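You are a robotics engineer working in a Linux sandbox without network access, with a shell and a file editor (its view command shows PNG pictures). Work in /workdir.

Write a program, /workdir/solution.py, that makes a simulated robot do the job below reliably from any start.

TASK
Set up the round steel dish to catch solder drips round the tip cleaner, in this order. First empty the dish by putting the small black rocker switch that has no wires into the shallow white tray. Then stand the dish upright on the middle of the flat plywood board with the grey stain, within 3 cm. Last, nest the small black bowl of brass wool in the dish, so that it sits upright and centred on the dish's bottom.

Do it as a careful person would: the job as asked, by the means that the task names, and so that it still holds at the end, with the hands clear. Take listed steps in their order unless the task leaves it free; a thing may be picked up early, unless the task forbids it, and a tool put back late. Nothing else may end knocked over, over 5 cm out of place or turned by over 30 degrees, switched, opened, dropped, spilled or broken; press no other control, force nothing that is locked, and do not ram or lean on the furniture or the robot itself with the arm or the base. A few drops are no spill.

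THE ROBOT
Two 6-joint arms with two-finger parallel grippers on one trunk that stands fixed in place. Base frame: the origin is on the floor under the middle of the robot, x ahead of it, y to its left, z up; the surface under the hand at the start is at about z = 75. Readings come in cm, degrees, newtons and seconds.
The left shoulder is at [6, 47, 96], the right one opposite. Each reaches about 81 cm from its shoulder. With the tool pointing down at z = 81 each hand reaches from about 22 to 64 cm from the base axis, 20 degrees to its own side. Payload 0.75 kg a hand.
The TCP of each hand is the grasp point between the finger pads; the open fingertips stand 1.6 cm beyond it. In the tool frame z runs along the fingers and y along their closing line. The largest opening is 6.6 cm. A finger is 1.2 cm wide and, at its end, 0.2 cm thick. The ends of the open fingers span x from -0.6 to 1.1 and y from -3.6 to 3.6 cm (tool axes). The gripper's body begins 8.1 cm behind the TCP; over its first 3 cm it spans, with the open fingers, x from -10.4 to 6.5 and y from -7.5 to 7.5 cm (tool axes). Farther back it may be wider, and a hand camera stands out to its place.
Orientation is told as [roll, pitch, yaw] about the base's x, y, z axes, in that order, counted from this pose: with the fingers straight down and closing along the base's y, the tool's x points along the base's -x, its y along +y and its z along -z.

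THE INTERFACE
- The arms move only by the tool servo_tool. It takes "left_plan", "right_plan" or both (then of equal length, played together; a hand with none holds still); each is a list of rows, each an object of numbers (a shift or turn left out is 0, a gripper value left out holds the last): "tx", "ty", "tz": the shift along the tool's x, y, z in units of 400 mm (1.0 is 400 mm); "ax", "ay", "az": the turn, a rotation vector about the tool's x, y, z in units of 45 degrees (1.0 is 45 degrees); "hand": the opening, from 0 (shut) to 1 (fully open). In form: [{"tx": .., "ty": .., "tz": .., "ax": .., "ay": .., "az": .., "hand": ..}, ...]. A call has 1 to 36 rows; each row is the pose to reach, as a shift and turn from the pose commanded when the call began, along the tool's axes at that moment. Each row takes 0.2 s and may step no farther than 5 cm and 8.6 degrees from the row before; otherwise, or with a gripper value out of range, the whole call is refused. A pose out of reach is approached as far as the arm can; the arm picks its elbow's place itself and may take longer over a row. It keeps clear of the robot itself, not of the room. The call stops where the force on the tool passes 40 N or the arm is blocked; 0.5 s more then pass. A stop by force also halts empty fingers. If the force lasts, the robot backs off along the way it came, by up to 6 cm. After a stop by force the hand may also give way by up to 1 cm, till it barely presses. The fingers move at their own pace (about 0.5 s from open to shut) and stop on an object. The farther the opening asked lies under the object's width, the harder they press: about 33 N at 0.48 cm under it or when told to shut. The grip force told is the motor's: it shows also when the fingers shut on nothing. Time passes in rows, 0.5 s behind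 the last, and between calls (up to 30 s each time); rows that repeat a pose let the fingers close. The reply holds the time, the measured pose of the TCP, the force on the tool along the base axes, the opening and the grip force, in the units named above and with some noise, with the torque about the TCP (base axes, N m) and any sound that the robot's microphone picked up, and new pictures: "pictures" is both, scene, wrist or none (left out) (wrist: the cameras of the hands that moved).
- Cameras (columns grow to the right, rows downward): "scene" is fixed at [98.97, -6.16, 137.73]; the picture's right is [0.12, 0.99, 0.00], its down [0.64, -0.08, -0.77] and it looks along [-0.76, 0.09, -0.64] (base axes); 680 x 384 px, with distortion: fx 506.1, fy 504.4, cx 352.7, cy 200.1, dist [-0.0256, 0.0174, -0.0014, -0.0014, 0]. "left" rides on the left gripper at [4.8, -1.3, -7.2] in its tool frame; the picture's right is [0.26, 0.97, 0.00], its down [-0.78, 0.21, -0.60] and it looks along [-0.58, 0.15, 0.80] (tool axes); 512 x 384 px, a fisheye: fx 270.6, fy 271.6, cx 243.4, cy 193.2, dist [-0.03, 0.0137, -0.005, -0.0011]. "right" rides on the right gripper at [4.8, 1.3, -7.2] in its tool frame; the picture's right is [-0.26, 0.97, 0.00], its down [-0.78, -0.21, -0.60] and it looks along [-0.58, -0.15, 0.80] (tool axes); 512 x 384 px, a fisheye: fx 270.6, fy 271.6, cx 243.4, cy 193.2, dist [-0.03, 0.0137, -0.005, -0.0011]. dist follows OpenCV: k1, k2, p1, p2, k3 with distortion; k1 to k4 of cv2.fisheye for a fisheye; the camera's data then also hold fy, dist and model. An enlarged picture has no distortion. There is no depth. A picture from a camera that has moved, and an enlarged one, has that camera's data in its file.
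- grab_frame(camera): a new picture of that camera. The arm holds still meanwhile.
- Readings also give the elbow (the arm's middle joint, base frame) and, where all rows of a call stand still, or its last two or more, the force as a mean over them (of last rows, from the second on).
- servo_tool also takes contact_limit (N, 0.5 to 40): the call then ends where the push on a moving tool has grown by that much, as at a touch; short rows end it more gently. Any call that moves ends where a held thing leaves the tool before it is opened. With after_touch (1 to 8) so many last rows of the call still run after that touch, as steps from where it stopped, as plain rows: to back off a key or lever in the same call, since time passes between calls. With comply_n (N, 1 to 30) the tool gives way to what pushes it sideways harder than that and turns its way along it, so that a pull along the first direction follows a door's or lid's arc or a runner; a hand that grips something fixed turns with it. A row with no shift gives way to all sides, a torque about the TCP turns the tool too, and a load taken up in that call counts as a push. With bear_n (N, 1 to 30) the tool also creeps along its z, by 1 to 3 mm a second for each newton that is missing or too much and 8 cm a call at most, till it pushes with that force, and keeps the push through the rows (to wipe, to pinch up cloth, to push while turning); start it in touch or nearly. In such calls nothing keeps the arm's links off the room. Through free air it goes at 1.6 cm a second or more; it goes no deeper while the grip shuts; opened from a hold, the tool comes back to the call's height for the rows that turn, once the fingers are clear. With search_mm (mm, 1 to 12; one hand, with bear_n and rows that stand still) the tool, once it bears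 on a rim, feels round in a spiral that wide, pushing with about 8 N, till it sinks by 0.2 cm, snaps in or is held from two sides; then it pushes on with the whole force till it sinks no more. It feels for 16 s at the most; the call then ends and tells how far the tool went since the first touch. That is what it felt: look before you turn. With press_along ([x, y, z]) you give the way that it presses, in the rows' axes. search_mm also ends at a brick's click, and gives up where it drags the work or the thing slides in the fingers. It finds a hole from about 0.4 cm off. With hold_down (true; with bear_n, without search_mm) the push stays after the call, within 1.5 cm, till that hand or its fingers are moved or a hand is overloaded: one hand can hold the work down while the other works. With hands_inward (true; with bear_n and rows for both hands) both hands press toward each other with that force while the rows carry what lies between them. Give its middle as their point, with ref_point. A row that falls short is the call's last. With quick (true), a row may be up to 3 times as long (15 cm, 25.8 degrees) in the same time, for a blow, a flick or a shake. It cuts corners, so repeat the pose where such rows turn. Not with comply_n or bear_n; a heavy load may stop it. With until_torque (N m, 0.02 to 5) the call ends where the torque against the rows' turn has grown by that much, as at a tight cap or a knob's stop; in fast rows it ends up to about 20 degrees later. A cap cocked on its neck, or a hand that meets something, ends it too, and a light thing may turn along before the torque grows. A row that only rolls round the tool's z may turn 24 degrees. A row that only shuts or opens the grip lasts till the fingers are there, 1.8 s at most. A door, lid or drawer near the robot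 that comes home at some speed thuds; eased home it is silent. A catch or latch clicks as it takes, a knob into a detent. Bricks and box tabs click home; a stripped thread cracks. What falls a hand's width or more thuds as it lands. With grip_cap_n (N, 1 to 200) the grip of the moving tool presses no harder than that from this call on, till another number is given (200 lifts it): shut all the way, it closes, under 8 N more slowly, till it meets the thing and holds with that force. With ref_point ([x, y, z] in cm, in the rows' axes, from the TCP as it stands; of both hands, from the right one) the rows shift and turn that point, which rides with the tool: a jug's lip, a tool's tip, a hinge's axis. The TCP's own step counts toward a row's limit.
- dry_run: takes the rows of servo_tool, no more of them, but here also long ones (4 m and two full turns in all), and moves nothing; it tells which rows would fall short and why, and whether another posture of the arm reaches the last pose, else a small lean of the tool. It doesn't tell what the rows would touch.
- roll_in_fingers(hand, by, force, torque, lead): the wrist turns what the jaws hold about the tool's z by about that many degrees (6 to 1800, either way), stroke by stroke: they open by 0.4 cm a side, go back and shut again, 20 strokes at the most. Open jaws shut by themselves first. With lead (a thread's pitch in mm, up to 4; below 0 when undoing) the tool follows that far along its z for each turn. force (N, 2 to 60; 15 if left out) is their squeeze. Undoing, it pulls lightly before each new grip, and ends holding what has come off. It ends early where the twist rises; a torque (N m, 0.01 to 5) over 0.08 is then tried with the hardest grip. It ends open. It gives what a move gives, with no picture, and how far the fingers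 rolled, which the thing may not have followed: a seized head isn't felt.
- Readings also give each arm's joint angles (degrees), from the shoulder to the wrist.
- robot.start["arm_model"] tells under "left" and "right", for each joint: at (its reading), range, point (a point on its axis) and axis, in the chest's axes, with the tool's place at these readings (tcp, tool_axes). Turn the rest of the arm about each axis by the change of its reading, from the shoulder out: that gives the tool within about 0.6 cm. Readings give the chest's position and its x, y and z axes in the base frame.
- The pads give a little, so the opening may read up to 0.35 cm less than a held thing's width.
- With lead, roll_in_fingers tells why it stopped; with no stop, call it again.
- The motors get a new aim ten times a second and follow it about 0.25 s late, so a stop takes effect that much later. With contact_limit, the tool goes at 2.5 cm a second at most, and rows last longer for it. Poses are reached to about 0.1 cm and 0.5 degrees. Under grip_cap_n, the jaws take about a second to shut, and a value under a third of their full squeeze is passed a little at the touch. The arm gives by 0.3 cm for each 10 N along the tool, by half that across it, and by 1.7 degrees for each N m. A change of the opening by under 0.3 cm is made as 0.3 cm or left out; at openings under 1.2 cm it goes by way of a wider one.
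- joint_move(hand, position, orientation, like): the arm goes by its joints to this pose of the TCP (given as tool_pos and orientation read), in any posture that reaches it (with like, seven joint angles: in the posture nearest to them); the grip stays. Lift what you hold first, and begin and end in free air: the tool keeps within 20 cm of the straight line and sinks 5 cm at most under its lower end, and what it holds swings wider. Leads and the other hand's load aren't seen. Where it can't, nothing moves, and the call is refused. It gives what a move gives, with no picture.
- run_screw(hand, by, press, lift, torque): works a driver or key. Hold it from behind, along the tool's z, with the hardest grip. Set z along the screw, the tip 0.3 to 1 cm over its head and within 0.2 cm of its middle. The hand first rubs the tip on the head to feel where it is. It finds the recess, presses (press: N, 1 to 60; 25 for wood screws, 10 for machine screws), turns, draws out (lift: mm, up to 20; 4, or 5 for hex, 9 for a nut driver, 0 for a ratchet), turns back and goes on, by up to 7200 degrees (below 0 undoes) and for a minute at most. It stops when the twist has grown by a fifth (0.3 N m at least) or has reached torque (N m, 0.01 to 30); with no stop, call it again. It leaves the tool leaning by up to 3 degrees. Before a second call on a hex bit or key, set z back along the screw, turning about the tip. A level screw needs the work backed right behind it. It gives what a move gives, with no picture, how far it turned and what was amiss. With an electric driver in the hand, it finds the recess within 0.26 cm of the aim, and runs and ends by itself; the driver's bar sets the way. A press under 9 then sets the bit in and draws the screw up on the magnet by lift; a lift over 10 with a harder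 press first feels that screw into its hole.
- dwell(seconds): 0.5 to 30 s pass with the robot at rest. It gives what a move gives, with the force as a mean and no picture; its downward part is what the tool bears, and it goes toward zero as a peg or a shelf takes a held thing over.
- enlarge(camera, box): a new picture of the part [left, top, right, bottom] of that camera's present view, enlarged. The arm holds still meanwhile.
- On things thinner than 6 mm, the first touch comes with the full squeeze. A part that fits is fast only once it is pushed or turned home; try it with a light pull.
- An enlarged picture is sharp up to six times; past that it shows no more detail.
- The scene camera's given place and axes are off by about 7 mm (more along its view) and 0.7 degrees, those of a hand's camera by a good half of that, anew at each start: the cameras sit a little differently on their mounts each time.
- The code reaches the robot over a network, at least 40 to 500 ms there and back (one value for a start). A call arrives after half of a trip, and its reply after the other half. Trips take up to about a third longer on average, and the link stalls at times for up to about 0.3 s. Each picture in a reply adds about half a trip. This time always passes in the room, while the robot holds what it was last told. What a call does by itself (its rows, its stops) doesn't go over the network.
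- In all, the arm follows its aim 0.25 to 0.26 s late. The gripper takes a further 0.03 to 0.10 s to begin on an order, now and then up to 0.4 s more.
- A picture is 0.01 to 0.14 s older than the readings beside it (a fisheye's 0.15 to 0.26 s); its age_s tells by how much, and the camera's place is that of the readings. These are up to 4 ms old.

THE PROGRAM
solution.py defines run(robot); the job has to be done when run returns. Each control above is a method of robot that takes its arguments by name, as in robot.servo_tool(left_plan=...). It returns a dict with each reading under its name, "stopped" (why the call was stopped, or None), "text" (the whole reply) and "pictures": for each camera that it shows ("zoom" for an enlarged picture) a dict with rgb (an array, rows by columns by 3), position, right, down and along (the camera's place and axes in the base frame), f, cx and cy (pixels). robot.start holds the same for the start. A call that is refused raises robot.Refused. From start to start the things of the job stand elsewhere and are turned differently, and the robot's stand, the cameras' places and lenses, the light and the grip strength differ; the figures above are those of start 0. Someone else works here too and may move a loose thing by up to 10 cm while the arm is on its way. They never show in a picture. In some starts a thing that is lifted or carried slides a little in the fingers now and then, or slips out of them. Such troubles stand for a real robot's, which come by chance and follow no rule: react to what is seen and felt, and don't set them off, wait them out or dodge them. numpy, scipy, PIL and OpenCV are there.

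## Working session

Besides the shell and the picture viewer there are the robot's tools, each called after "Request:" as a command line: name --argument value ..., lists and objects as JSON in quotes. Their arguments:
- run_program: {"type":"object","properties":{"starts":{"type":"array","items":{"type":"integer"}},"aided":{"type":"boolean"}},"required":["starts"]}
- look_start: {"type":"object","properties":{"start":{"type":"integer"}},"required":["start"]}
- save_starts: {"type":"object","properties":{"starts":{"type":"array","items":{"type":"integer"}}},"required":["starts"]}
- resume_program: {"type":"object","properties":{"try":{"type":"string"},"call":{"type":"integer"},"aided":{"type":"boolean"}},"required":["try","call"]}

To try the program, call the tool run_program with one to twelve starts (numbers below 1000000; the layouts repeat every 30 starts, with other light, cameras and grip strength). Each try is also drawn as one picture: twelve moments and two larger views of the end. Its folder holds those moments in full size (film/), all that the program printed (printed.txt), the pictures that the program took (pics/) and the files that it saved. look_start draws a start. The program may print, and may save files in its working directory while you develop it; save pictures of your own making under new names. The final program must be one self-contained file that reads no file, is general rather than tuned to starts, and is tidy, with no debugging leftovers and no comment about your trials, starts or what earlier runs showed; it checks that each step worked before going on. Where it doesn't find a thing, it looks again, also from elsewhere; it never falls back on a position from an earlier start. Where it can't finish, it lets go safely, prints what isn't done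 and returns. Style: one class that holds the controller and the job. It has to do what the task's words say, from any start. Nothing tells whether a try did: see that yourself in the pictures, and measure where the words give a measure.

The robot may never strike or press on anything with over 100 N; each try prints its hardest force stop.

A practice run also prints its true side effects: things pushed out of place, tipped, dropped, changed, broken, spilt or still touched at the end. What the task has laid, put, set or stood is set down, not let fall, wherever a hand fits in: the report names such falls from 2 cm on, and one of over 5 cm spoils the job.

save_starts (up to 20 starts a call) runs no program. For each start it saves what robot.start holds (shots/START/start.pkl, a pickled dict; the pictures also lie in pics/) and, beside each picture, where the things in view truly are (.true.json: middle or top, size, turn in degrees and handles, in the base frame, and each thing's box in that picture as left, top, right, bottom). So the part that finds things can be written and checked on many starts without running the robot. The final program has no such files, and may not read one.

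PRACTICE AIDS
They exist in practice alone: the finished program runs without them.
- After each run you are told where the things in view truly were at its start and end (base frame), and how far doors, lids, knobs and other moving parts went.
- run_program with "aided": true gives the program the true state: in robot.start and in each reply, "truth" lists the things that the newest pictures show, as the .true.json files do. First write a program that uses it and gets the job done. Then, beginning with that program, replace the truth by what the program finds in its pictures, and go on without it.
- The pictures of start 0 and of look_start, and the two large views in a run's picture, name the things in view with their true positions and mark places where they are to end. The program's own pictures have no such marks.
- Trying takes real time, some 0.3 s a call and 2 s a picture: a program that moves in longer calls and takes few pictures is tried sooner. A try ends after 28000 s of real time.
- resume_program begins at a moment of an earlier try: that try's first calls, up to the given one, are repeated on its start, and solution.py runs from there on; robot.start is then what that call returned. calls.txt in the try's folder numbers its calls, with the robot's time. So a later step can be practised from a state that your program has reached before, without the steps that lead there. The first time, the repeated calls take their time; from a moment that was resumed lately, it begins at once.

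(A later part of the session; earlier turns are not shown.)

View /workdir/view/a.png

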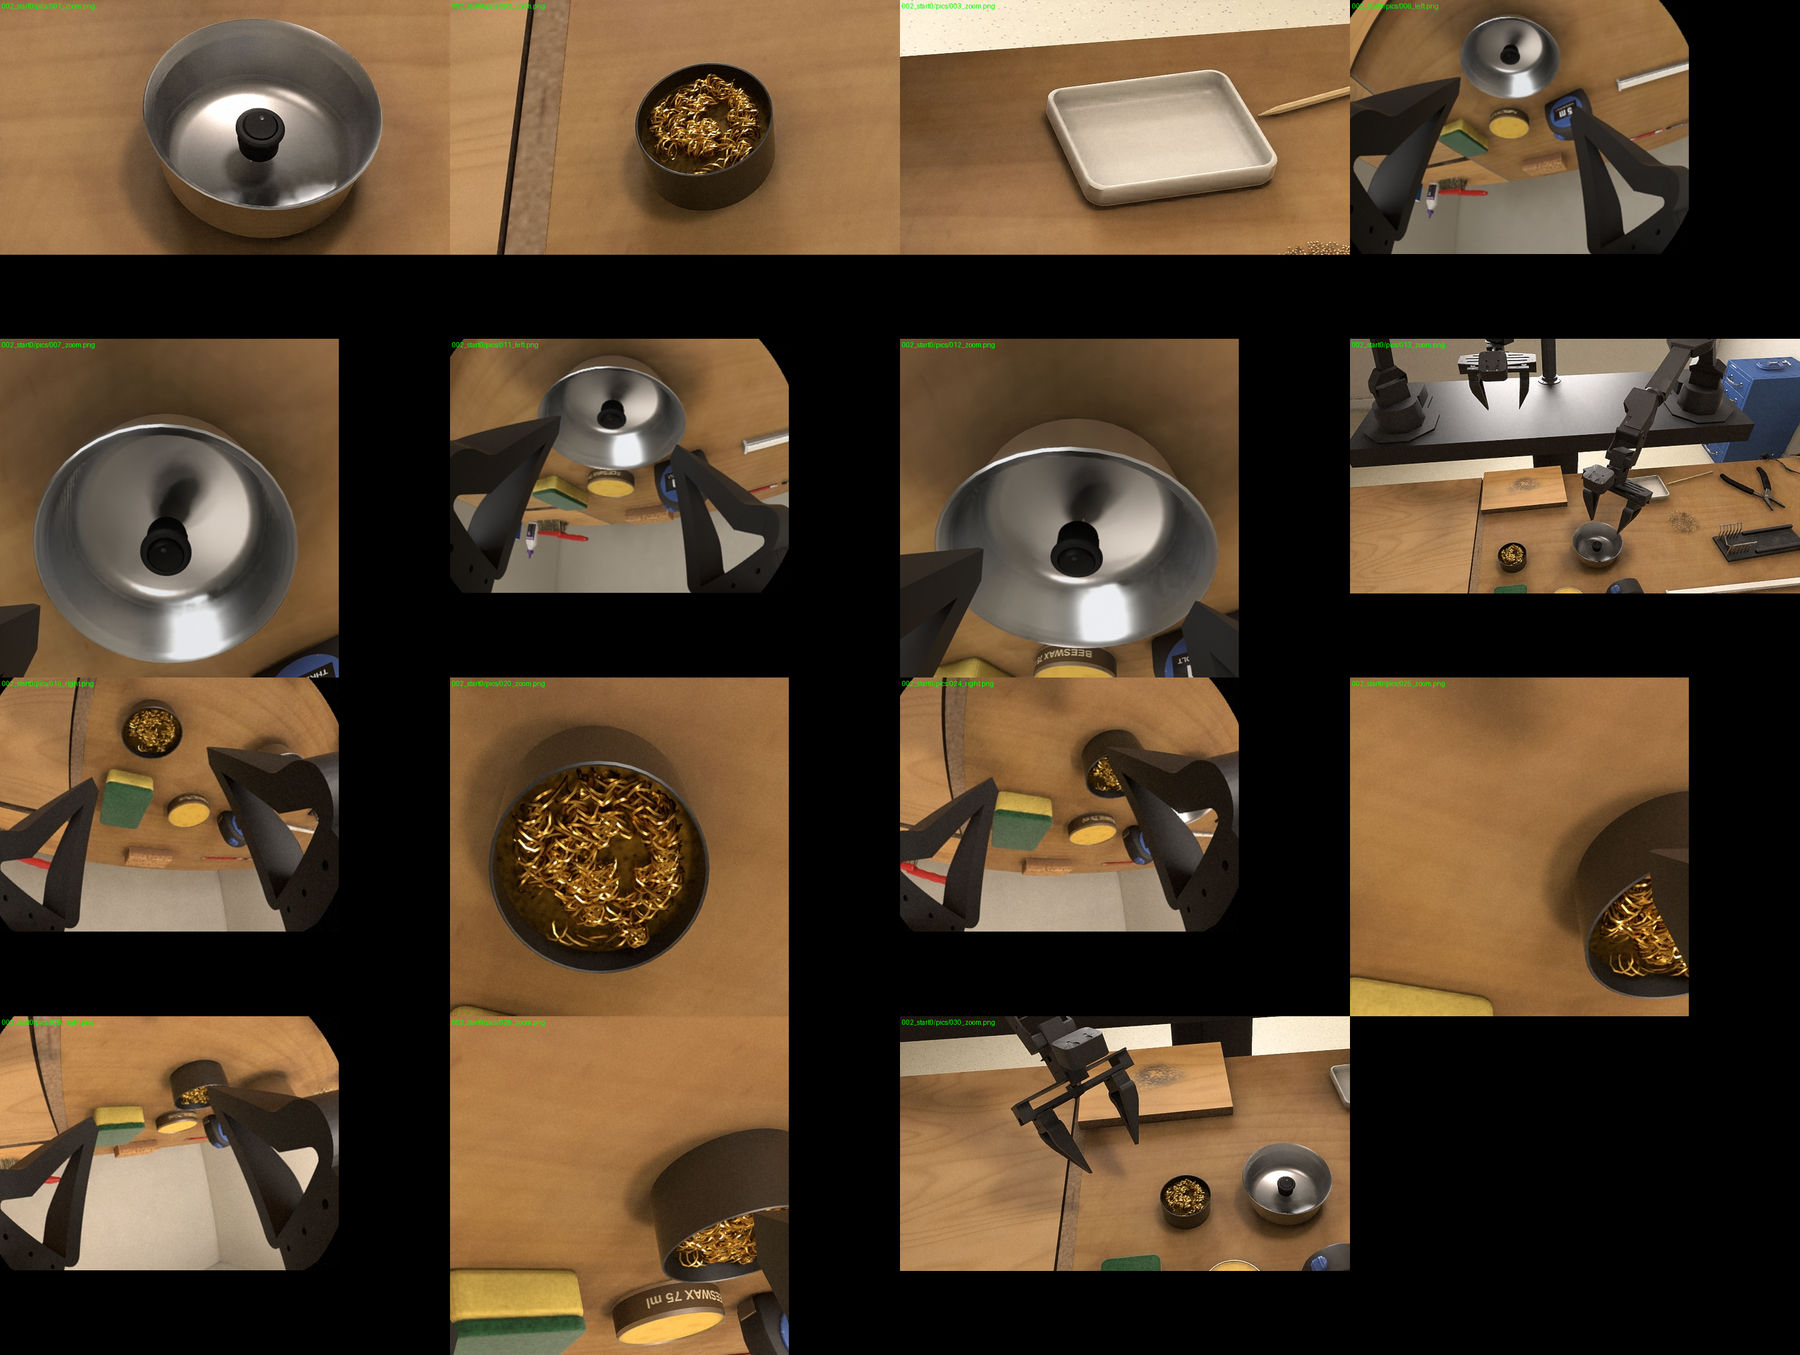

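```bash
mkdir -p /workdir/src; cd /workdir; cat > src/a_head.py <<'EOF'
"""Set up the steel dish to catch solder drips round the tip cleaner.

The switch goes from the dish into the tray, the dish onto the middle of the
board, and the bowl of brass wool into the dish.

Lengths are in cm and angles in degrees. A pose is a 4 x 4 matrix in the base
frame; the pose of a thing is that of the middle of its underside.
"""
from types import SimpleNamespace

import cv2
import numpy as np
from scipy.optimize import least_squares
from scipy.spatial.transform import Rotation

HANDS = ("left", "right")
SIDE = {"left": 1, "right": -1}
JOINTS = [0, 1, 3, 4, 5, 6]
UP = np.array([0.0, 0.0, 1.0])
TABLE = 75.0
OPEN = 6.6

# Shape of each thing: radius or half sides, height of the top edge, height of
# the edge that bounds it on the camera's side, and how it differs from wood.
THINGS = {
    "dish": SimpleNamespace(size=(5.47,), top=4.1, near=4.1, look="grey"),
    "tray": SimpleNamespace(size=(5.5, 4.25), top=1.6, near=0.1, look="grey"),
    "board": SimpleNamespace(size=(11.0, 7.5), top=1.8, near=1.8, look="light"),
    "bowl": SimpleNamespace(size=(3.0,), top=2.8, near=0.0, look="dark"),
    "switch": SimpleNamespace(size=(1.1,), top=2.1, near=0.2, look="dark"),
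}
CONTRAST = 0.12

# The open finger on the tool's +y side: the edges that the hand's camera sees,
# and corners that enclose it.
FINGER_EDGES = [
    ((1.587, 5.049, -1.989), (0.890, 3.700, 1.352), 14),
    ((0.601, 3.300, 1.692), (0.101, 3.300, 1.698), 5),
    ((-0.245, 3.326, 1.414), (-1.788, 3.738, -2.996), 16),
]
FINGER_HULL = [
    (-0.15, 3.3, 1.7), (0.85, 3.3, 1.7), (0.85, 3.6, 1.7), (-0.15, 3.6, 1.7),
    (1.8, 5.4, -2.6), (-1.8, 3.7, -3.0), (-1.8, 5.8, -3.0), (2.4, 3.8, -3.0),
    (2.4, 6.0, -3.0), (2.4, 3.8, -4.4), (2.4, 6.0, -4.4), (-1.8, 3.7, -7.5), (-1.8, 6.0, -7.5),
]


def frame(shift=(0, 0, 0), turn=(0, 0, 0)):
    """The pose with this place and this rotation vector."""
    pose = np.eye(4)
    pose[:3, :3] = cv2.Rodrigues(np.radians(np.array(turn, float)))[0]
    pose[:3, 3] = shift
    return pose


def nudged(pose, change):
    """The pose shifted, and turned about its own place, along the base axes."""
    result = frame(turn=change[3:]) @ pose
    result[:3, 3] = pose[:3, 3] + change[:3]
    return result


def difference(pose, start):
    """The change that nudges start into pose."""
    turn = Rotation.from_matrix(pose[:3, :3] @ start[:3, :3].T).as_rotvec(degrees=True)
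    return np.r_[pose[:3, 3] - start[:3, 3], turn]


def apply(pose, points):
    return np.asarray(points, float) @ pose[:3, :3].T + pose[:3, 3]


def sample(image, pixels):
    pixels = np.clip(pixels, -1e4, 1e4).astype(np.float32)
    return cv2.remap(image, pixels, None, cv2.INTER_LINEAR)


class DripCatcher:
    """Controller and job."""

    def __init__(self, robot):
        self.robot = robot
        self.reading = robot.start
        self.arms = {hand: self.read_arm(hand) for hand in HANDS}
        self.aim = {hand: self.angles(hand) for hand in HANDS}
        self.mount = {hand: np.eye(4) for hand in HANDS}
        self.error = {camera: np.zeros(6) for camera in HANDS + ("scene",)}
        self.place = {}

EOF
cat > src/b_arm.py <<'EOF'
    # ------------------------------------------------------------ arm model

    def read_arm(self, hand):
        model = self.robot.start["arm_model"][hand]
        chest = np.array(self.robot.start["chest position"])
        axes = np.array(model["axis"])[JOINTS]
        tool = frame(chest + model["tcp"])
        tool[:3, :3] = Rotation.from_matrix(np.array(model["tool_axes"]).T).as_matrix()
        return SimpleNamespace(
            at=np.array(model["at"])[JOINTS], limits=np.array(model["range"])[JOINTS],
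            axes=axes / np.linalg.norm(axes, axis=1, keepdims=True),
            points=np.array(model["point"])[JOINTS] + chest, tool=tool)

    def angles(self, hand):
        return np.array(self.reading[hand + "_joint angles"])[JOINTS]

    def forward(self, hand, angles):
        """The tool's pose at these joint angles, and the joints' axes and places."""
        arm, link, axes, points = self.arms[hand], np.eye(4), [], []
        for axis, point, angle in zip(arm.axes, arm.points, angles - arm.at):
            axes.append(link[:3, :3] @ axis)
            points.append(apply(link, point))
            joint = frame(turn=axis * angle)
            joint[:3, 3] = point - joint[:3, :3] @ point
            link = link @ joint
        return link @ arm.tool, np.array(axes), np.array(points)

    def inverse(self, hand, goal, angles):
        """The joint angles near the given ones that bring the tool closest to goal."""
        for _ in range(30):
            pose, axes, points = self.forward(hand, angles)
            jacobian = np.c_[np.radians(np.cross(axes, pose[:3, 3] - points)), axes]
            step = np.linalg.solve(jacobian @ jacobian.T + 1e-4 * np.eye(6),
                                   jacobian @ difference(goal, pose))
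            angles = angles + step * min(1.0, 20.0 / max(np.abs(step).max(), 1e-9))
            if np.abs(step).max() < 0.005:
                break
        return angles

    def told_pose(self, hand):
        pose = frame(self.reading[hand + "_tool_pos"])
        turn = Rotation.from_euler("xyz", self.reading[hand + "_orientation"], degrees=True)
        pose[:3, :3] = turn.as_matrix() @ np.diag([-1.0, 1.0, -1.0])
        return pose

    def correction(self, hand, angles, error):
        """What takes a told pose to the true one if the joint readings are off by error."""
        true, told = self.forward(hand, angles + error)[0], self.forward(hand, angles)[0]
        return true @ np.linalg.inv(told)

    def tool(self, hand):
        return self.correction(hand, self.angles(hand), self.error[hand]) @ self.told_pose(hand)

    def opening(self, hand):
        return self.reading[hand + "_grip_width"]

EOF
cat > src/d_cam.py <<'EOF'
    # -------------------------------------------------------------- cameras

    def make_view(self, camera, picture):
        """A picture with its camera's pose, its colour measures and its usable pixels."""
        told = frame(picture["position"])
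        told[:3, :3] = Rotation.from_matrix(
            np.c_[picture["right"], picture["down"], picture["along"]]).as_matrix()
        view = SimpleNamespace(
            camera=camera, told=told, model=picture.get("model"), dist=picture.get("dist"),
            focal=np.array([picture["f"], picture.get("fy", picture["f"])]),
            centre=np.array([picture["cx"], picture["cy"]]),
            angles=self.angles(camera) if camera in HANDS else None)
        view.pose = self.camera_pose(view, self.error[camera])

        red, green, blue = cv2.split(cv2.GaussianBlur(picture["rgb"].astype(np.float32), (0, 0), 0.8))
        wood = (red > 60) & (green < 0.92 * red) & (blue < 0.8 * green)
        wood = wood if wood.mean() > 0.01 else red > 0
        level, tint = np.median(red[wood]), np.median(blue[wood] / red[wood])
        view.looks = {"light": red / level, "dark": -red / level, "grey": (blue - tint * red) / level}

        free = (picture["rgb"].max(axis=2) > 2).astype(np.uint8)
        free = cv2.morphologyEx(free, cv2.MORPH_CLOSE, np.ones((15, 15)))
        for part in self.robot_parts(camera):
            if (apply(np.linalg.inv(view.pose), part)[:, 2] > -3).all():
                pixels = np.clip(self.project(view, part), -3000, 3000).astype(np.int32)
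                cv2.fillConvexPoly(free, cv2.convexHull(pixels), 0)
        view.free = cv2.erode(free, np.ones((7, 7)), borderValue=0).astype(np.float32)
        return view

    def camera_pose(self, view, error):
        if view.camera == "scene":
            return nudged(view.told, error)
        return self.correction(view.camera, view.angles, error) @ view.told @ self.mount[view.camera]

    def robot_parts(self, camera):
        """Convex point sets that enclose what of the robot may block this camera."""
        box = np.array(np.meshgrid([-1, 1], [-1, 1], [-1, 1])).reshape(3, -1).T
        parts = []
        for hand in (camera,) if camera in HANDS else HANDS:
            tool = self.tool(hand)
            finger = np.array(FINGER_HULL) + [0, (self.opening(hand) - OPEN) / 2, 0]
            finger = np.vstack([finger, ((finger[:, None] + finger) / 2).reshape(-1, 3)])
            parts += [apply(tool, finger), apply(tool, finger * [1, -1, 1])]
            if camera == "scene":
                parts += [apply(tool, box * [3.0, 7.5, 2.0] + [0, 0, -9.0]),
                          apply(tool, box * [8.5, 3.0, 4.0] + [-2, 0, -11.0])]
                joints = self.forward(hand, self.angles(hand) + self.error[hand])[2][[1, 2, 4]]
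                joints = np.vstack([joints, apply(tool, [0, 0, -12.0])])
                parts += [np.vstack([a + 3.5 * box, b + 3.5 * box]) for a, b in zip(joints, joints[1:])]
        return parts

    @staticmethod
    def project(view, points, pose=None):
        pose = view.pose if pose is None else pose
        x, y, z = np.moveaxis((points - pose[:3, 3]) @ pose[:3, :3], -1, 0)
        k = view.dist
        if view.model == "fisheye":
            radius = np.hypot(x, y) + 1e-9
            angle = np.arctan2(radius, z)
            bent = np.polyval([k[3], k[2], k[1], k[0], 1], np.minimum(angle, 1.3) ** 2)
            a, b = x * angle * bent / radius, y * angle * bent / radius
        else:
            a, b = x / np.maximum(z, 1e-3), y / np.maximum(z, 1e-3)
            if k is not None:
                r2 = a * a + b * b
                bent = 1 + r2 * (k[0] + r2 * (k[1] + r2 * k[4]))
                a, b = (a * bent + 2 * k[2] * a * b + k[3] * (r2 + 2 * a * a),
                        b * bent + 2 * k[3] * a * b + k[2] * (r2 + 2 * b * b))
        return np.stack([a, b], axis=-1) * view.focal + view.centre

EOF
cat > src/e_find.py <<'EOF'
    # ------------------------------------------------------- finding things

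    @staticmethod
    def footprint(name):
        """Points round a thing's outline, and the outward direction at each."""
        size = THINGS[name].size
        if len(size) == 1:
            angle = np.radians(np.arange(0, 360, 5))
            outward = np.c_[np.cos(angle), np.sin(angle), 0 * angle]
            return size[0] * outward, outward
        along = np.tile(np.linspace(-0.8, 0.8, 14), 4)[:, None]
        outward = np.repeat([[1.0, 0, 0], [0, 1, 0], [-1, 0, 0], [0, -1, 0]], 14, axis=0)
        return (outward + along * np.cross(UP, outward)) * [*size, 0], outward

    def outline(self, view, name, pose):
        """The edge points of a thing that bound it in this view, and their tangents."""
        points, outward = self.footprint(name)
        eye = apply(np.linalg.inv(pose), view.pose[:3, 3])
        facing = ((eye - points) * outward).sum(axis=1) > 0
        points[:, 2] = np.where(facing, THINGS[name].near, THINGS[name].top)
        return points, np.cross(UP, outward)

    def detect(self, view, name, centre, reach):
        """The standing pose within reach of centre whose outline the picture bears out best."""
        thing, cell = THINGS[name], 0.2
        rim, count = int(np.linalg.norm(thing.size) / cell) + 2, 2 * int(reach / cell) + 1
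        steps = cell * np.arange(-(count // 2) - rim, count // 2 + rim + 1)
        x, y = np.meshgrid(centre[0] + steps, centre[1] + steps, indexing="ij")
        layers = []
        for height in (thing.top, thing.near):
            pixels = self.project(view, np.dstack([x, y, 0 * x + centre[2] + height]))
            plan = cv2.GaussianBlur(sample(view.looks[thing.look], pixels), (0, 0), 1.0)
            slope = np.array(np.gradient(-plan))
            free = cv2.erode(sample(view.free, pixels), np.ones((3, 3)))
            layers.append((slope * free / np.maximum(np.hypot(*slope), 0.25 * CONTRAST), free))
        maps = []
        for angle in np.radians(np.arange(0, 360, 5)):
            c, s = np.float32(np.cos(angle)), np.float32(np.sin(angle))
            far, near = (np.array([c * slope[0] + s * slope[1], free]) for slope, free in layers)
            maps.append(np.where((view.pose[0, 3] - x) * c + (view.pose[1, 3] - y) * s > 0, near, far))

        points, outward = self.footprint(name)
        best = (-1.0, frame(centre))
        for yaw in range(0, 180, 5) if len(thing.size) == 2 else [0]:
            cells = np.rint(apply(frame(turn=yaw * UP), points) / cell).astype(int) + rim
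            ways = np.rint((np.degrees(np.arctan2(outward[:, 1], outward[:, 0])) + yaw) / 5).astype(int)
            total = sum(maps[way % 72][:, i:i + count, j:j + count] for (i, j, _), way in zip(cells, ways))
            score = total[0] / np.maximum(total[1], 0.5 * len(points))
            i, j = np.unravel_index(score.argmax(), score.shape)
            if score[i, j] > best[0]:
                best = (score[i, j], frame([x[i + rim, 0], y[0, j + rim], centre[2]], yaw * UP))
        return best

    def trace(self, view, look, pose, points, tangents, width):
        """The picture's edges within width (cm) of these outline points."""
        places = apply(pose, points)
        pixels = self.project(view, places)
        along = self.project(view, apply(pose, points + 0.01 * tangents)) - pixels
        across = along[:, ::-1] * [-1, 1] / np.linalg.norm(along, axis=1, keepdims=True)
        scale = view.focal[0] / np.linalg.norm(places.mean(axis=0) - view.pose[:3, 3])
        width = max(width * scale, 1.5)
        steps = np.arange(-width - 2, width + 2.01, 0.25)
        lines = pixels[:, None] + steps[:, None] * across[:, None]
        profile = sample(view.looks[look], lines)
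        free = sample(view.free, lines) > 0.99
        fall = (profile[:, :-10] - profile[:, 10:]) * (free[:, :-10] & free[:, 10:])
        steps = steps[5:-5]
        peak = (np.minimum(fall, 4 * CONTRAST) + 0.1 * fall) * np.exp(-0.5 * (steps / width) ** 2)
        close = np.abs(steps - steps[peak.argmax(axis=1), None]) <= 2
        strength = (fall * close).max(axis=1)
        weight = np.maximum(fall * close - 0.6 * strength[:, None], 0) + 1e-9
        edges = pixels + across * (weight @ steps / weight.sum(axis=1))[:, None]
        seen = free[:, len(steps) // 2 - 3:len(steps) // 2 + 14].all(axis=1)
        found = seen & (strength > 0.35 * CONTRAST)
        return SimpleNamespace(view=view, points=points[found], edges=edges[found], across=across[found],
                               seen=seen.mean(), share=1 / len(points), noise=0.3 + 0.015 * scale)

    def misfit(self, trace, pose, camera=None):
        pixels = self.project(trace.view, apply(pose, trace.points), camera)
        return ((pixels - trace.edges) * trace.across).sum(axis=1) / trace.noise

    def fit(self, views, look, outline, guess, doubt, widths=(0.6, 0.3, 0.15)):
        """Fit an outline to the views' edges; doubt tells how far guess may be off."""
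        change = np.zeros(6)
        for width in widths:
            pose = nudged(guess, change)
            traces = [self.trace(view, look, pose, *outline(view, pose), width) for view in views]

            def residuals(change):
                pose = nudged(guess, change)
                edge = np.concatenate([self.misfit(trace, pose) for trace in traces])
                return np.r_[np.sign(edge) * np.sqrt(np.log1p(edge ** 2)), 2 * change / doubt]

            change = least_squares(residuals, change, method="lm", x_scale=doubt, ftol=1e-4).x
        pose = nudged(guess, change)
        agreed = sum((np.abs(self.misfit(trace, pose)) < 2).sum() * trace.share for trace in traces)
        seen = sum(trace.seen for trace in traces)
        return SimpleNamespace(pose=pose, traces=traces, seen=seen, support=agreed / max(seen, 0.4))

    def fit_thing(self, views, name, guess, doubt):
        return self.fit(views, THINGS[name].look, lambda view, pose: self.outline(view, name, pose),
                        guess, np.array(doubt, float))

    def fit_mount(self, view):
        """Find how a hand's camera sits on its mount from the outline of the open fingers."""
        points, tangents = [], []
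        for side in (1, -1):
            for start, end, count in FINGER_EDGES:
                line = np.linspace(start, end, count) + [0, (self.opening(view.camera) - OPEN) / 2, 0]
                points.append(line * [1, side, 1])
                tangents.append(np.gradient(line, axis=0) * [side, 1, side])
        to_camera = np.linalg.inv(view.pose) @ self.tool(view.camera)
        points, tangents = apply(to_camera, np.vstack(points)), np.vstack(tangents) @ to_camera[:3, :3].T
        bare = SimpleNamespace(**{**vars(view), "pose": np.eye(4), "free": np.ones_like(view.free)})

        along = self.project(bare, points + 0.01 * tangents) - self.project(bare, points)
        across = 3 * along[:, ::-1] * [-1, 1] / np.linalg.norm(along, axis=1, keepdims=True)
        shifts = np.stack(np.meshgrid(*[np.linspace(-1, 1, 21)] * 3), axis=-1).reshape(-1, 1, 3)
        pixels, light = self.project(bare, points + shifts), np.log(view.looks["light"] + 0.07)
        score = (sample(light, pixels + across) - sample(light, pixels - across)).mean(axis=1)
        found = self.fit([bare], "dark", lambda *_: (points, tangents), frame(shifts[score.argmax(), 0]),
                         np.full(6, 0.4), widths=(0.3, 0.15, 0.1))
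        if found.support > 0.6:
            self.mount[view.camera] = self.mount[view.camera] @ np.linalg.inv(found.pose)
            view.pose = self.camera_pose(view, self.error[view.camera])
        return found

EOF
cat > tools/dev.py <<'EOF'
import sys,json,pickle,glob,time
import numpy as np, cv2
np.set_printoptions(linewidth=220,suppress=True,precision=2)
def load(parts=None):
    src=''.join(open(f).read() for f in sorted(glob.glob('/workdir/src/[a-y]_*.py')))
    open('/workdir/view/core.py','w').write(src); sys.path.insert(0,'/workdir/view')
    import core; return core
NAMES={'steel dish':'dish','sleeve tray':'tray','plywood offcut':'board','brass wool tip cleaner':'bowl','spare rocker switch':'switch'}
def tr(L):
    return {NAMES[t['name']]:t for t in L if 'centre' in t and t['name'] in NAMES}
def shot(i):
    s=pickle.load(open(f'/workdir/shots/{i}/start.pkl','rb')); T={}
    for c in ['scene','left','right']: T.update(tr(json.load(open(f'/workdir/shots/{i}/pics/000_{c}.true.json'))['things']))
    return s,T
class Fake:
    def __init__(s,start): s.start=start
def overlay(c,view,rgb,fits,k=2):
    im=cv2.resize(rgb,None,fx=k,fy=k,interpolation=cv2.INTER_CUBIC)
    m=cv2.resize(view.free,None,fx=k,fy=k)<.5; im[m]=(im[m]*.7+np.array([0,0,70])).astype('u1')
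    for name,f in fits:
        P,_=c.outline(view,name,f.pose)
        for u in c.project(view,P@f.pose[:3,:3].T+f.pose[:3,3]):
            if np.abs(u).max()<5000: cv2.circle(im,tuple(int(round(a)) for a in (u+.5)*k-.5),1,(0,255,0),-1)
    return im
def sheet(ims,cols,out='/workdir/view/a.png',W=1800):
    w=max(i.shape[1] for i in ims); h=max(i.shape[0] for i in ims); S=np.zeros((h*((len(ims)+cols-1)//cols),w*cols,3),'u1')
    for k,i in enumerate(ims): S[k//cols*h:k//cols*h+i.shape[0],k%cols*w:k%cols*w+i.shape[1]]=i
    if S.shape[1]>W: S=cv2.resize(S,(W,S.shape[0]*W//S.shape[1]),interpolation=cv2.INTER_AREA)
    cv2.imwrite(out,S[...,::-1])
EOF
cat > tools/t1.py <<'EOF'
from dev import *
K=load(); X=np.load('/workdir/view/fing.npz')['X']; ims=[]
for i in range(20):
    s,T=shot(i); c=K.DripCatcher(Fake(s)); t0=time.time()
    out='%2d '%i
    for k,h in enumerate(K.HANDS):
        v=c.make_view(h,s['pictures'][h]); f=c.fit_mount(v)
        d=K.difference(np.linalg.inv(c.told_pose(h))@v.pose,np.linalg.inv(c.told_pose(h))@v.told)
        out+='%s %.2f %s '%(h,f.support,d-X[2*i+k])
        if i<1: ims.append(overlay(c,c.make_view(h,s['pictures'][h]),s['pictures'][h]['rgb'],[]))
    print(out,'%.1f'%(time.time()-t0))
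    v=c.make_view('scene',s['pictures']['scene']); out='   '; F=[]
    for n in K.THINGS:
        sc,p=c.detect(v,n,[45,2,75] if n!='switch' else np.r_[F[0][1].pose[:2,3],75.4],32 if n!='switch' else 3.5)
        f=c.fit_thing([v],n,p,[2,2,.3,1,1,10]); F.append((n,f))
        out+='%s %.2f %.2f %.2f %s | '%(n,sc,f.seen,f.support,f.pose[:2,3]-T[n]['centre'][:2])
    print(out,'%.1f'%(time.time()-t0))
    if i<2: ims.append(overlay(c,v,s['pictures']['scene']['rgb'],F))
sheet(ims,2)
EOF
cd tools; python3 t1.py
```

```text
 0 left 0.97 [-0.03 -0.06 -0.04  0.02  0.15  0.01] right 1.00 [ 0.1   0.01  0.18  0.35 -0.18  0.17]  0.3
   dish 0.94 1.00 0.88 [0.97 1.37] | tray 0.98 1.00 0.50 [0.18 1.94] | board 0.76 1.00 0.80 [0.45 1.63] | bowl 1.00 1.00 1.00 [0.47 1.41] | switch 0.89 1.00 0.94 [0.11 1.56] |  1.3
 1 left 0.91 [-0.    0.   -0.01  0.21  0.04  0.06] right 0.99 [ 0.05 -0.01  0.19  0.16  0.06  0.05]  0.2
   dish 0.96 1.00 0.96 [ 0.36 -0.16] | tray 0.94 1.00 0.50 [-0.22 -0.88] | board 1.00 1.00 0.95 [-0.04 -0.53] | bowl 0.99 1.00 1.00 [0.22 0.07] | switch 0.89 1.00 0.97 [-0.39 -0.49] |  1.3
 2 left 0.96 [-0.01 -0.07 -0.04 -0.07  0.19 -0.06] right 1.00 [ 0.08 -0.02  0.17 -0.05  0.06  0.01]  0.2
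   dish 0.95 1.00 0.75 [-1.28  1.01] | tray 1.00 0.45 1.00 [-2.52  0.61] | board 0.96 0.68 0.92 [-1.31  0.89] | bowl 0.87 1.00 0.68 [-1.33  0.81] | switch 0.95 1.00 0.97 [-1.3   1.35] |  1.2
 3 left 0.96 [-0.01  0.01 -0.04  0.26  0.11  0.17] right 1.00 [ 0.07  0.01  0.15  0.21 -0.04  0.17]  0.2
   dish 0.96 1.00 0.72 [-0.43 -0.52] | tray 0.99 1.00 0.50 [-1.03 -0.31] | board 1.00 1.00 0.95 [-0.74 -0.49] | bowl 0.99 1.00 1.00 [-0.5  -0.64] | switch 0.92 1.00 0.93 [-0.92 -0.56] |  1.3
 4 left 0.96 [ 0.   -0.04 -0.01  0.1  -0.06  0.11] right 0.99 [ 0.03  0.02  0.16  0.18 -0.03  0.19]  0.2
   dish 0.97 1.00 0.75 [-1.68 -0.27] | tray 0.99 1.00 0.73 [-1.96 -0.16] | board 0.77 1.00 0.75 [-2.08 -0.42] | bowl 0.98 1.00 0.97 [-1.87 -0.55] | switch 0.95 1.00 0.99 [-2.08 -0.63] |  1.4
 5 left 0.94 [-0.03 -0.06  0.02 -0.02 -0.03  0.03] right 0.97 [ 0.08 -0.06  0.17 -0.19 -0.02 -0.03]  0.3
   dish 0.95 1.00 0.79 [-0.11  0.71] | tray 0.99 1.00 0.50 [-0.95  0.88] | board 0.78 1.00 0.84 [-0.59  0.8 ] | bowl 0.99 1.00 1.00 [-0.6   0.67] | switch 0.89 1.00 0.51 [-0.61  0.72] |  1.3
 6 left 0.96 [-0.02 -0.04 -0.01  0.13 -0.02  0.09] right 1.00 [ 0.08 -0.02  0.19  0.01  0.02 -0.04]  0.2
   dish 0.96 1.00 0.74 [0.23 0.98] | tray 0.99 1.00 0.66 [-0.69  1.5 ] | board 0.92 1.00 0.91 [0.2  0.66] | bowl 0.99 1.00 0.99 [0.45 0.76] | switch 0.91 1.00 1.00 [-0.24  1.33] |  1.3
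 7 left 0.99 [-0.04 -0.06 -0.05 -0.11 -0.06 -0.14] right 0.99 [ 0.05 -0.02  0.16  0.04  0.12 -0.09]  0.2
   dish 0.99 1.00 0.89 [-0.12 -1.63] | tray 0.98 1.00 0.62 [-0.29 -1.65] | board 0.71 1.00 0.82 [-0.34 -1.25] | bowl 0.99 1.00 0.99 [-0.3  -1.32] | switch 0.91 1.00 1.00 [-0.39 -1.34] |  1.2
 8 left 0.93 [ 0.01 -0.06  0.02 -0.07 -0.21  0.  ] right 0.93 [ 0.09 -0.04  0.14 -0.05  0.   -0.05]  0.2
   dish 0.96 1.00 0.72 [-0.01 -0.69] | tray 0.99 1.00 0.75 [-0.69 -0.8 ] | board 0.88 1.00 0.91 [-0.14 -0.88] | bowl 1.00 1.00 1.00 [-0.02 -1.  ] | switch 0.97 1.00 0.51 [-0.25 -1.13] |  1.1
 9 left 0.97 [-0.01 -0.07  0.01 -0.    0.13 -0.08] right 1.00 [ 0.06 -0.03  0.13  0.09  0.01  0.08]  0.2
   dish 0.99 1.00 1.00 [-0.09  0.43] | tray 0.99 1.00 0.73 [-0.04  0.09] | board 0.79 1.00 0.75 [0.02 0.42] | bowl 1.00 1.00 1.00 [-0.18  0.65] | switch 0.96 1.00 0.99 [-0.27  0.07] |  1.3
10 left 0.91 [ 0.02 -0.11  0.07 -0.2  -0.22 -0.15] right 1.00 [ 0.   -0.02  0.13  0.09  0.38 -0.02]  0.2
   dish 0.97 1.00 0.85 [-0.81  0.06] | tray 0.77 1.00 0.50 [ -9.7  -11.54] | board 0.74 0.96 0.85 [-1.04  0.02] | bowl 0.99 1.00 0.93 [-0.95 -0.01] | switch 0.95 1.00 1.00 [-1.15 -0.07] |  1.3
11 left 1.00 [ 0.03 -0.06  0.02  0.1  -0.15  0.1 ] right 0.99 [ 0.07 -0.01  0.16 -0.04 -0.01  0.07]  0.2
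   dish 0.95 1.00 0.81 [-0.61 -0.68] | tray 1.00 1.00 0.73 [-1.21 -0.92] | board 0.68 0.54 0.57 [10.41 43.86] | bowl 1.00 1.00 0.85 [-0.83 -0.9 ] | switch 0.96 1.00 0.51 [-0.87 -0.95] |  1.2
12 left 1.00 [-0.   -0.08  0.03 -0.05 -0.08  0.01] right 1.00 [ 0.12  0.03  0.21  0.23 -0.34  0.11]  0.2
   dish 0.97 1.00 0.75 [ 0.11 -0.49] | tray 0.90 1.00 0.73 [-0.14 -0.5 ] | board 1.00 1.00 0.98 [ 0.1  -0.53] | bowl 0.97 1.00 0.97 [ 0.2  -0.52] | switch 0.92 1.00 0.99 [-0.22 -0.06] |  1.2
13 left 0.97 [-0.01 -0.02  0.04 -0.09  0.13 -0.08] right 1.00 [ 0.07  0.02  0.21  0.13  0.15 -0.01]  0.2
   dish 0.92 1.00 0.81 [ 1.46 -1.04] | tray 0.93 1.00 0.48 [ 0.67 -0.82] | board 0.86 1.00 0.89 [ 1.41 -1.3 ] | bowl 0.99 1.00 1.00 [ 1.45 -1.08] | switch 0.87 1.00 0.51 [ 1.15 -0.94] |  1.2
14 left 0.87 [ 0.02 -0.04  0.02 -0.04 -0.19  0.1 ] right 1.00 [ 0.07 -0.04  0.19  0.03 -0.02  0.  ]  0.3
   dish 0.98 1.00 0.83 [ 0.32 -0.45] | tray 0.96 1.00 0.75 [ 0.21 -0.14] | board 0.74 0.84 0.87 [ 0.34 -0.18] | bowl 0.83 1.00 0.85 [ 0.33 -0.29] | switch 0.93 1.00 1.00 [0.25 0.  ] |  1.3
15 left 0.96 [-0.02  0.01 -0.    0.36  0.1   0.25] right 1.00 [ 0.07 -0.06  0.18 -0.05 -0.22 -0.06]  0.2
   dish 0.87 1.00 0.71 [-1.44 -0.68] | tray 0.99 1.00 0.61 [-2.72 -0.  ] | board 0.86 1.00 0.89 [-1.55 -1.24] | bowl 0.99 1.00 0.99 [-1.23 -1.06] | switch 0.91 1.00 0.99 [-2.   -0.43] |  1.3
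16 left 0.99 [-0.02 -0.01  0.02  0.21  0.01  0.16] right 1.00 [ 0.03 -0.02  0.15  0.04  0.29  0.11]  0.3
   dish 0.97 1.00 0.71 [-0.4  -1.39] | tray 1.00 1.00 0.73 [-0.56 -1.5 ] | board 0.87 1.00 0.88 [-0.47 -1.51] | bowl 1.00 1.00 1.00 [-0.56 -1.84] | switch 0.97 1.00 1.00 [-0.66 -2.  ] |  1.3
17 left 0.90 [-0.01 -0.04 -0.06  0.1   0.3   0.1 ] right 1.00 [ 0.11 -0.04  0.15  0.01 -0.13  0.09]  0.2
   dish 0.97 1.00 0.96 [ 0.44 -1.1 ] | tray 0.98 1.00 0.62 [ 0.  -0.9] | board 0.84 0.71 0.65 [20.1   3.04] | bowl 0.99 1.00 1.00 [ 0.23 -0.81] | switch 0.87 1.00 0.94 [-0.05 -1.04] |  1.1
18 left 0.96 [-0.02  0.   -0.03  0.1   0.1   0.12] right 0.97 [ 0.08 -0.07  0.16 -0.29  0.14 -0.21]  0.1
   dish 0.99 1.00 0.96 [ 0.34 -0.48] | tray 0.97 1.00 0.98 [ 0.21 -0.86] | board 0.91 1.00 0.91 [ 0.08 -0.6 ] | bowl 1.00 1.00 1.00 [-0.12 -0.57] | switch 0.94 1.00 1.00 [-0.1  -1.19] |  0.9
19 left 0.96 [ 0.03 -0.02  0.02  0.04 -0.12  0.08] right 0.99 [ 0.09 -0.06  0.18 -0.09 -0.04  0.05]  0.2
   dish 0.99 1.00 0.97 [3.19 1.53] | tray 0.97 0.96 0.52 [2.94 0.82] | board 0.72 1.00 0.66 [3.47 1.38] | bowl 1.00 1.00 1.00 [3.25 1.63] | switch 0.90 1.00 0.93 [2.83 0.93] |  1.1
```

View /workdir/view/a.png

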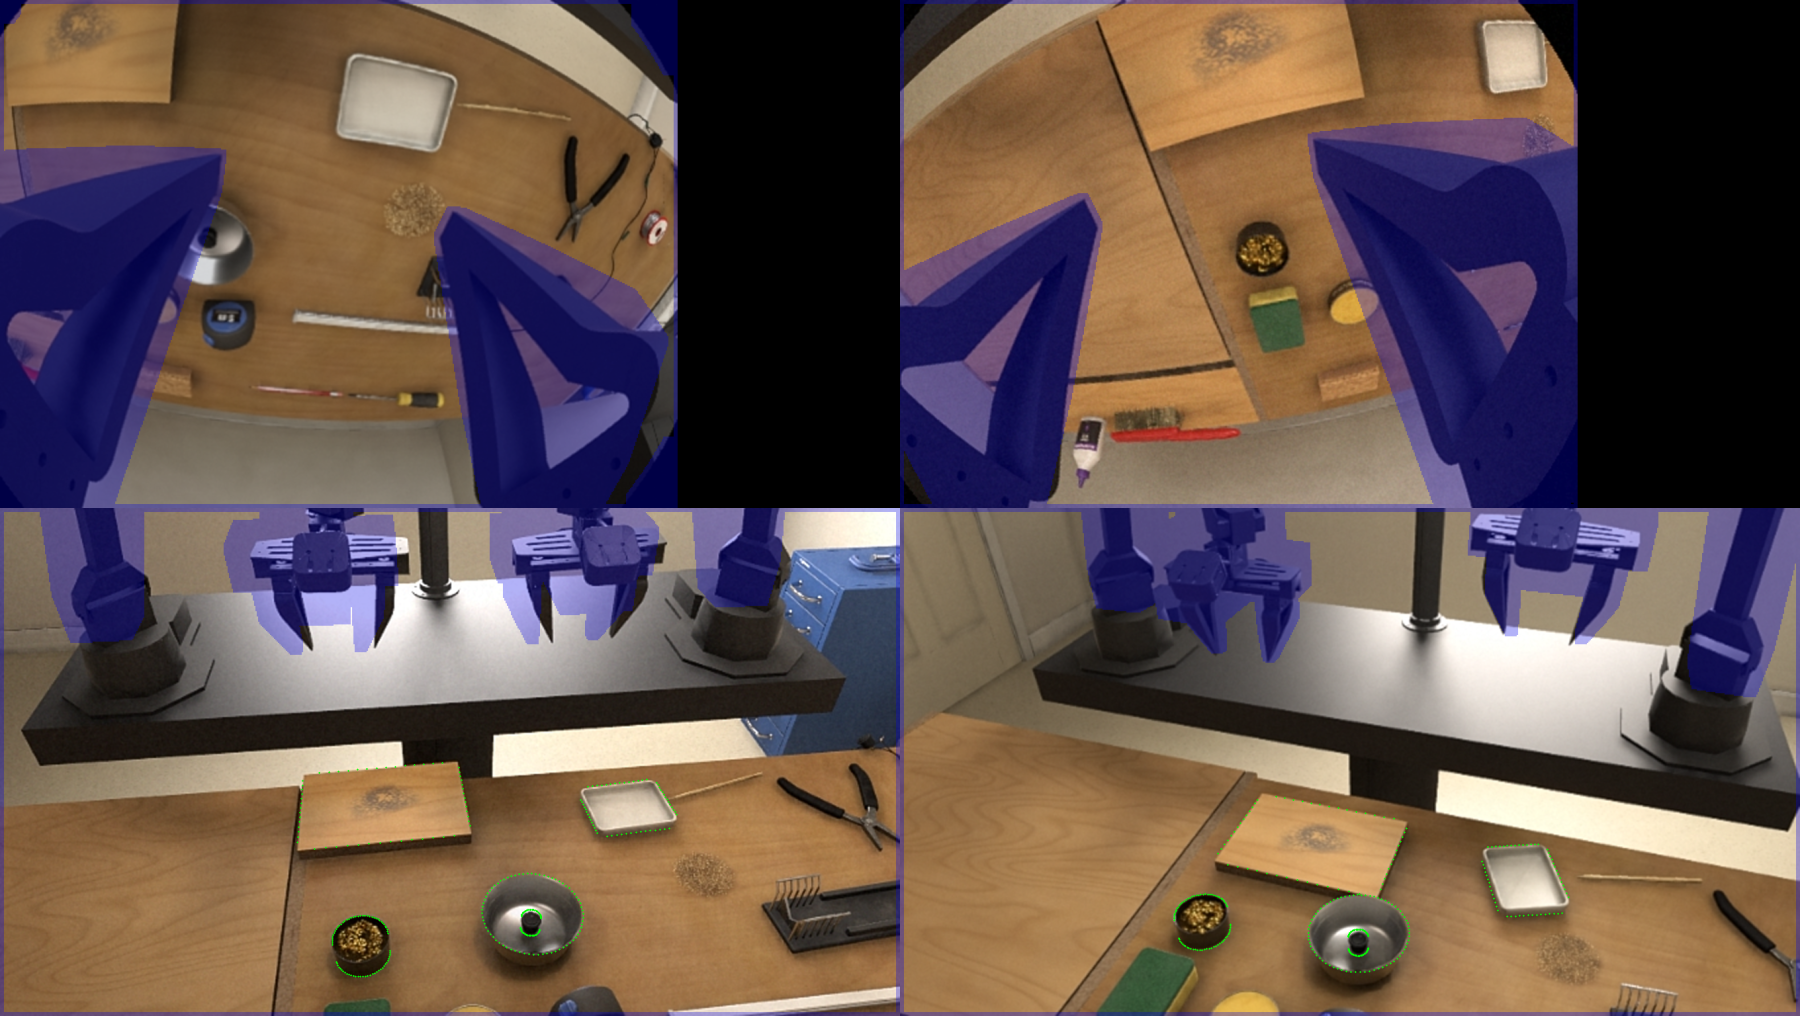

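```bash
cd /workdir; python3 - <<'EOF'
import re
p='src/a_head.py'; s=open(p).read()
s=s.replace('size=(5.5, 4.25), top=1.6, near=0.1','size=(5.5, 4.25), top=1.5, near=1.3')
s=s.replace('''    (1.8, 5.4, -2.6), (-1.8, 3.7, -3.0), (-1.8, 5.8, -3.0), (2.4, 3.8, -3.0),
    (2.4, 6.0, -3.0), (2.4, 3.8, -4.4), (2.4, 6.0, -4.4), (-1.8, 3.7, -7.5), (-1.8, 6.0, -7.5),''','''    (-1.8, 3.75, -3.0), (-1.8, 5.5, -3.0), (2.1, 4.0, -3.0), (2.1, 5.6, -3.0),
    (2.2, 4.2, -4.4), (2.2, 5.8, -4.4), (-1.8, 4.4, -7.5), (-1.8, 5.8, -7.5),''')
open(p,'w').write(s)
p='src/d_cam.py'; s=open(p).read()
s=s.replace('''        view.looks = {"light": red / level, "dark": -red / level, "grey": (blue - tint * red) / level}
''','''        red, grey = red / level, (blue - tint * red) / level
        view.looks = {"dark": -red, "grey": grey, "light": red - 2 * np.maximum(grey - 0.1, 0)}
''')
open(p,'w').write(s)
p='src/e_find.py'; s=open(p).read()
s=s.replace('np.log(view.looks["light"] + 0.07)','np.log(0.07 - view.looks["dark"])')
open(p,'w').write(s)
EOF
cat > tools/t2.py <<'EOF'
from dev import *
K=load(); X=np.load('/workdir/view/fing.npz')['X']; ims=[]; A=[]
for i in range(20):
    s,T=shot(i); c=K.DripCatcher(Fake(s)); t0=time.time()
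    for k,h in enumerate(K.HANDS):
        v=c.make_view(h,s['pictures'][h]); f=c.fit_mount(v)
        A.append(np.r_[(np.linalg.inv(c.told_pose(h))@v.told)[:3,3],(np.linalg.inv(c.told_pose(h))@v.pose)[:3,3]-X[2*i+k][:3]])
    v=c.make_view('scene',s['pictures']['scene']); out='%2d '%i; F=[]
    for n in K.THINGS:
        sc,p=c.detect(v,n,[45,2,75] if n!='switch' else np.r_[F[0][1].pose[:2,3],75.4],32 if n!='switch' else 3.5)
        f=c.fit_thing([v],n,p,[2,2,.3,1,1,10]); F.append((n,f))
        out+='%s %.2f %.2f %.2f %s | '%(n,sc,f.seen,f.support,f.pose[:2,3]-T[n]['centre'][:2])
    print(out,'%.1f'%(time.time()-t0))
    if i in(10,11,17,19): ims.append(overlay(c,v,s['pictures']['scene']['rgb'],F))
A=np.array(A); print(A[::2].mean(0),A[::2].std(0),A[1::2].mean(0),A[1::2].std(0))
sheet(ims,2)
EOF
cd tools; python3 t2.py
```

```text
 0 dish 0.94 1.00 0.88 [0.97 1.37] | tray 0.99 1.00 0.95 [0.64 1.63] | board 1.00 1.00 1.00 [0.43 1.63] | bowl 1.00 1.00 1.00 [0.47 1.41] | switch 0.89 1.00 0.94 [0.11 1.56] |  1.3
 1 dish 0.96 1.00 0.96 [ 0.36 -0.16] | tray 0.99 1.00 1.00 [-0.13 -0.88] | board 1.00 1.00 0.93 [-0.02 -0.52] | bowl 0.99 1.00 1.00 [0.22 0.07] | switch 0.89 1.00 0.97 [-0.39 -0.49] |  1.4
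 2 dish 0.95 1.00 0.75 [-1.28  1.01] | tray 0.99 0.62 1.00 [-1.46  1.42] | board 1.00 0.68 1.00 [-1.32  0.85] | bowl 0.87 1.00 0.68 [-1.33  0.81] | switch 0.95 1.00 0.97 [-1.3   1.35] |  1.3
 3 dish 0.96 1.00 0.72 [-0.43 -0.52] | tray 0.99 1.00 0.75 [-0.85 -0.33] | board 1.00 1.00 0.95 [-0.76 -0.49] | bowl 0.99 1.00 1.00 [-0.5  -0.64] | switch 0.92 1.00 0.93 [-0.92 -0.56] |  1.4
 4 dish 0.97 1.00 0.75 [-1.68 -0.27] | tray 1.00 1.00 1.00 [-1.69 -0.17] | board 1.00 1.00 1.00 [-2.17 -0.35] | bowl 0.98 1.00 0.97 [-1.87 -0.55] | switch 0.95 1.00 0.99 [-2.08 -0.63] |  1.3
 5 dish 0.95 1.00 0.79 [-0.11  0.71] | tray 0.99 1.00 0.93 [-0.45  0.82] | board 1.00 1.00 1.00 [-0.6   0.79] | bowl 0.99 1.00 1.00 [-0.6   0.67] | switch 0.89 1.00 0.51 [-0.61  0.72] |  1.1
 6 dish 0.96 1.00 0.74 [0.23 0.98] | tray 0.99 1.00 0.86 [-0.23  0.98] | board 1.00 1.00 0.96 [0.23 0.64] | bowl 0.99 1.00 0.99 [0.45 0.76] | switch 0.91 1.00 1.00 [-0.24  1.33] |  1.0
 7 dish 0.99 1.00 0.89 [-0.12 -1.63] | tray 0.99 1.00 1.00 [ 0.18 -1.76] | board 1.00 1.00 1.00 [-0.31 -1.26] | bowl 0.99 1.00 0.99 [-0.3  -1.32] | switch 0.91 1.00 1.00 [-0.39 -1.34] |  1.1
 8 dish 0.96 1.00 0.72 [-0.01 -0.69] | tray 0.99 1.00 0.88 [-0.3  -0.69] | board 1.00 1.00 0.98 [-0.13 -0.85] | bowl 1.00 1.00 1.00 [-0.02 -1.  ] | switch 0.97 1.00 0.51 [-0.25 -1.13] |  1.1
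 9 dish 0.99 1.00 1.00 [-0.09  0.43] | tray 1.00 1.00 1.00 [-0.05  0.07] | board 0.97 1.00 0.93 [0.02 0.42] | bowl 1.00 1.00 1.00 [-0.18  0.65] | switch 0.96 1.00 0.99 [-0.27  0.07] |  1.2
10 dish 0.97 1.00 0.85 [-0.81  0.06] | tray 0.83 0.62 0.77 [ 34.29 -38.77] | board 1.00 0.96 1.00 [-1.09  0.  ] | bowl 0.99 1.00 0.93 [-0.95 -0.01] | switch 0.95 1.00 1.00 [-1.15 -0.07] |  1.1
11 dish 0.95 1.00 0.81 [-0.61 -0.68] | tray 1.00 1.00 1.00 [-0.79 -0.81] | board 1.00 1.00 1.00 [-0.96 -0.85] | bowl 1.00 1.00 0.85 [-0.83 -0.9 ] | switch 0.96 1.00 0.51 [-0.87 -0.95] |  1.2
12 dish 0.97 1.00 0.75 [ 0.11 -0.49] | tray 1.00 1.00 0.96 [-0.05 -0.6 ] | board 1.00 1.00 0.98 [ 0.1  -0.53] | bowl 0.97 1.00 0.97 [ 0.2  -0.52] | switch 0.92 1.00 0.99 [-0.22 -0.06] |  1.3
13 dish 0.92 1.00 0.81 [ 1.46 -1.04] | tray 0.99 1.00 0.88 [ 0.96 -1.05] | board 1.00 1.00 1.00 [ 1.39 -1.29] | bowl 0.99 1.00 1.00 [ 1.45 -1.08] | switch 0.87 1.00 0.51 [ 1.15 -0.94] |  1.3
14 dish 0.98 1.00 0.83 [ 0.32 -0.45] | tray 0.99 1.00 1.00 [ 0.32 -0.39] | board 1.00 0.84 1.00 [ 0.35 -0.19] | bowl 0.83 1.00 0.85 [ 0.33 -0.29] | switch 0.93 1.00 1.00 [0.25 0.  ] |  1.3
15 dish 0.87 1.00 0.71 [-1.44 -0.68] | tray 0.98 1.00 0.89 [-2.01 -0.73] | board 1.00 1.00 1.00 [-1.54 -1.23] | bowl 0.99 1.00 0.99 [-1.23 -1.06] | switch 0.91 1.00 0.99 [-2.   -0.43] |  1.2
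16 dish 0.97 1.00 0.71 [-0.4  -1.39] | tray 1.00 1.00 1.00 [-0.36 -1.42] | board 1.00 1.00 0.98 [-0.5  -1.53] | bowl 1.00 1.00 1.00 [-0.56 -1.84] | switch 0.97 1.00 1.00 [-0.66 -2.  ] |  1.2
17 dish 0.97 1.00 0.96 [ 0.44 -1.1 ] | tray 0.99 1.00 1.00 [ 0.23 -1.26] | board 1.00 1.00 0.88 [ 0.11 -0.84] | bowl 0.99 1.00 1.00 [ 0.23 -0.81] | switch 0.87 1.00 0.94 [-0.05 -1.04] |  1.2
18 dish 0.99 1.00 0.96 [ 0.34 -0.48] | tray 0.99 1.00 1.00 [ 0.36 -0.78] | board 1.00 1.00 0.98 [ 0.09 -0.58] | bowl 1.00 1.00 1.00 [-0.12 -0.57] | switch 0.94 1.00 1.00 [-0.1  -1.19] |  1.3
19 dish 0.99 1.00 0.97 [3.19 1.53] | tray 0.99 1.00 1.00 [2.76 0.74] | board 1.00 1.00 0.95 [3.35 1.12] | bowl 1.00 1.00 1.00 [3.25 1.63] | switch 0.90 1.00 0.93 [2.83 0.93] |  1.2
[ 4.81 -1.25 -7.2   4.8  -1.29 -7.2 ] [0.02 0.02 0.02 0.01 0.03 0.03] [ 4.73  1.33 -7.36  4.8   1.31 -7.19] [0.02 0.02 0.02 0.02 0.03 0.02]
```

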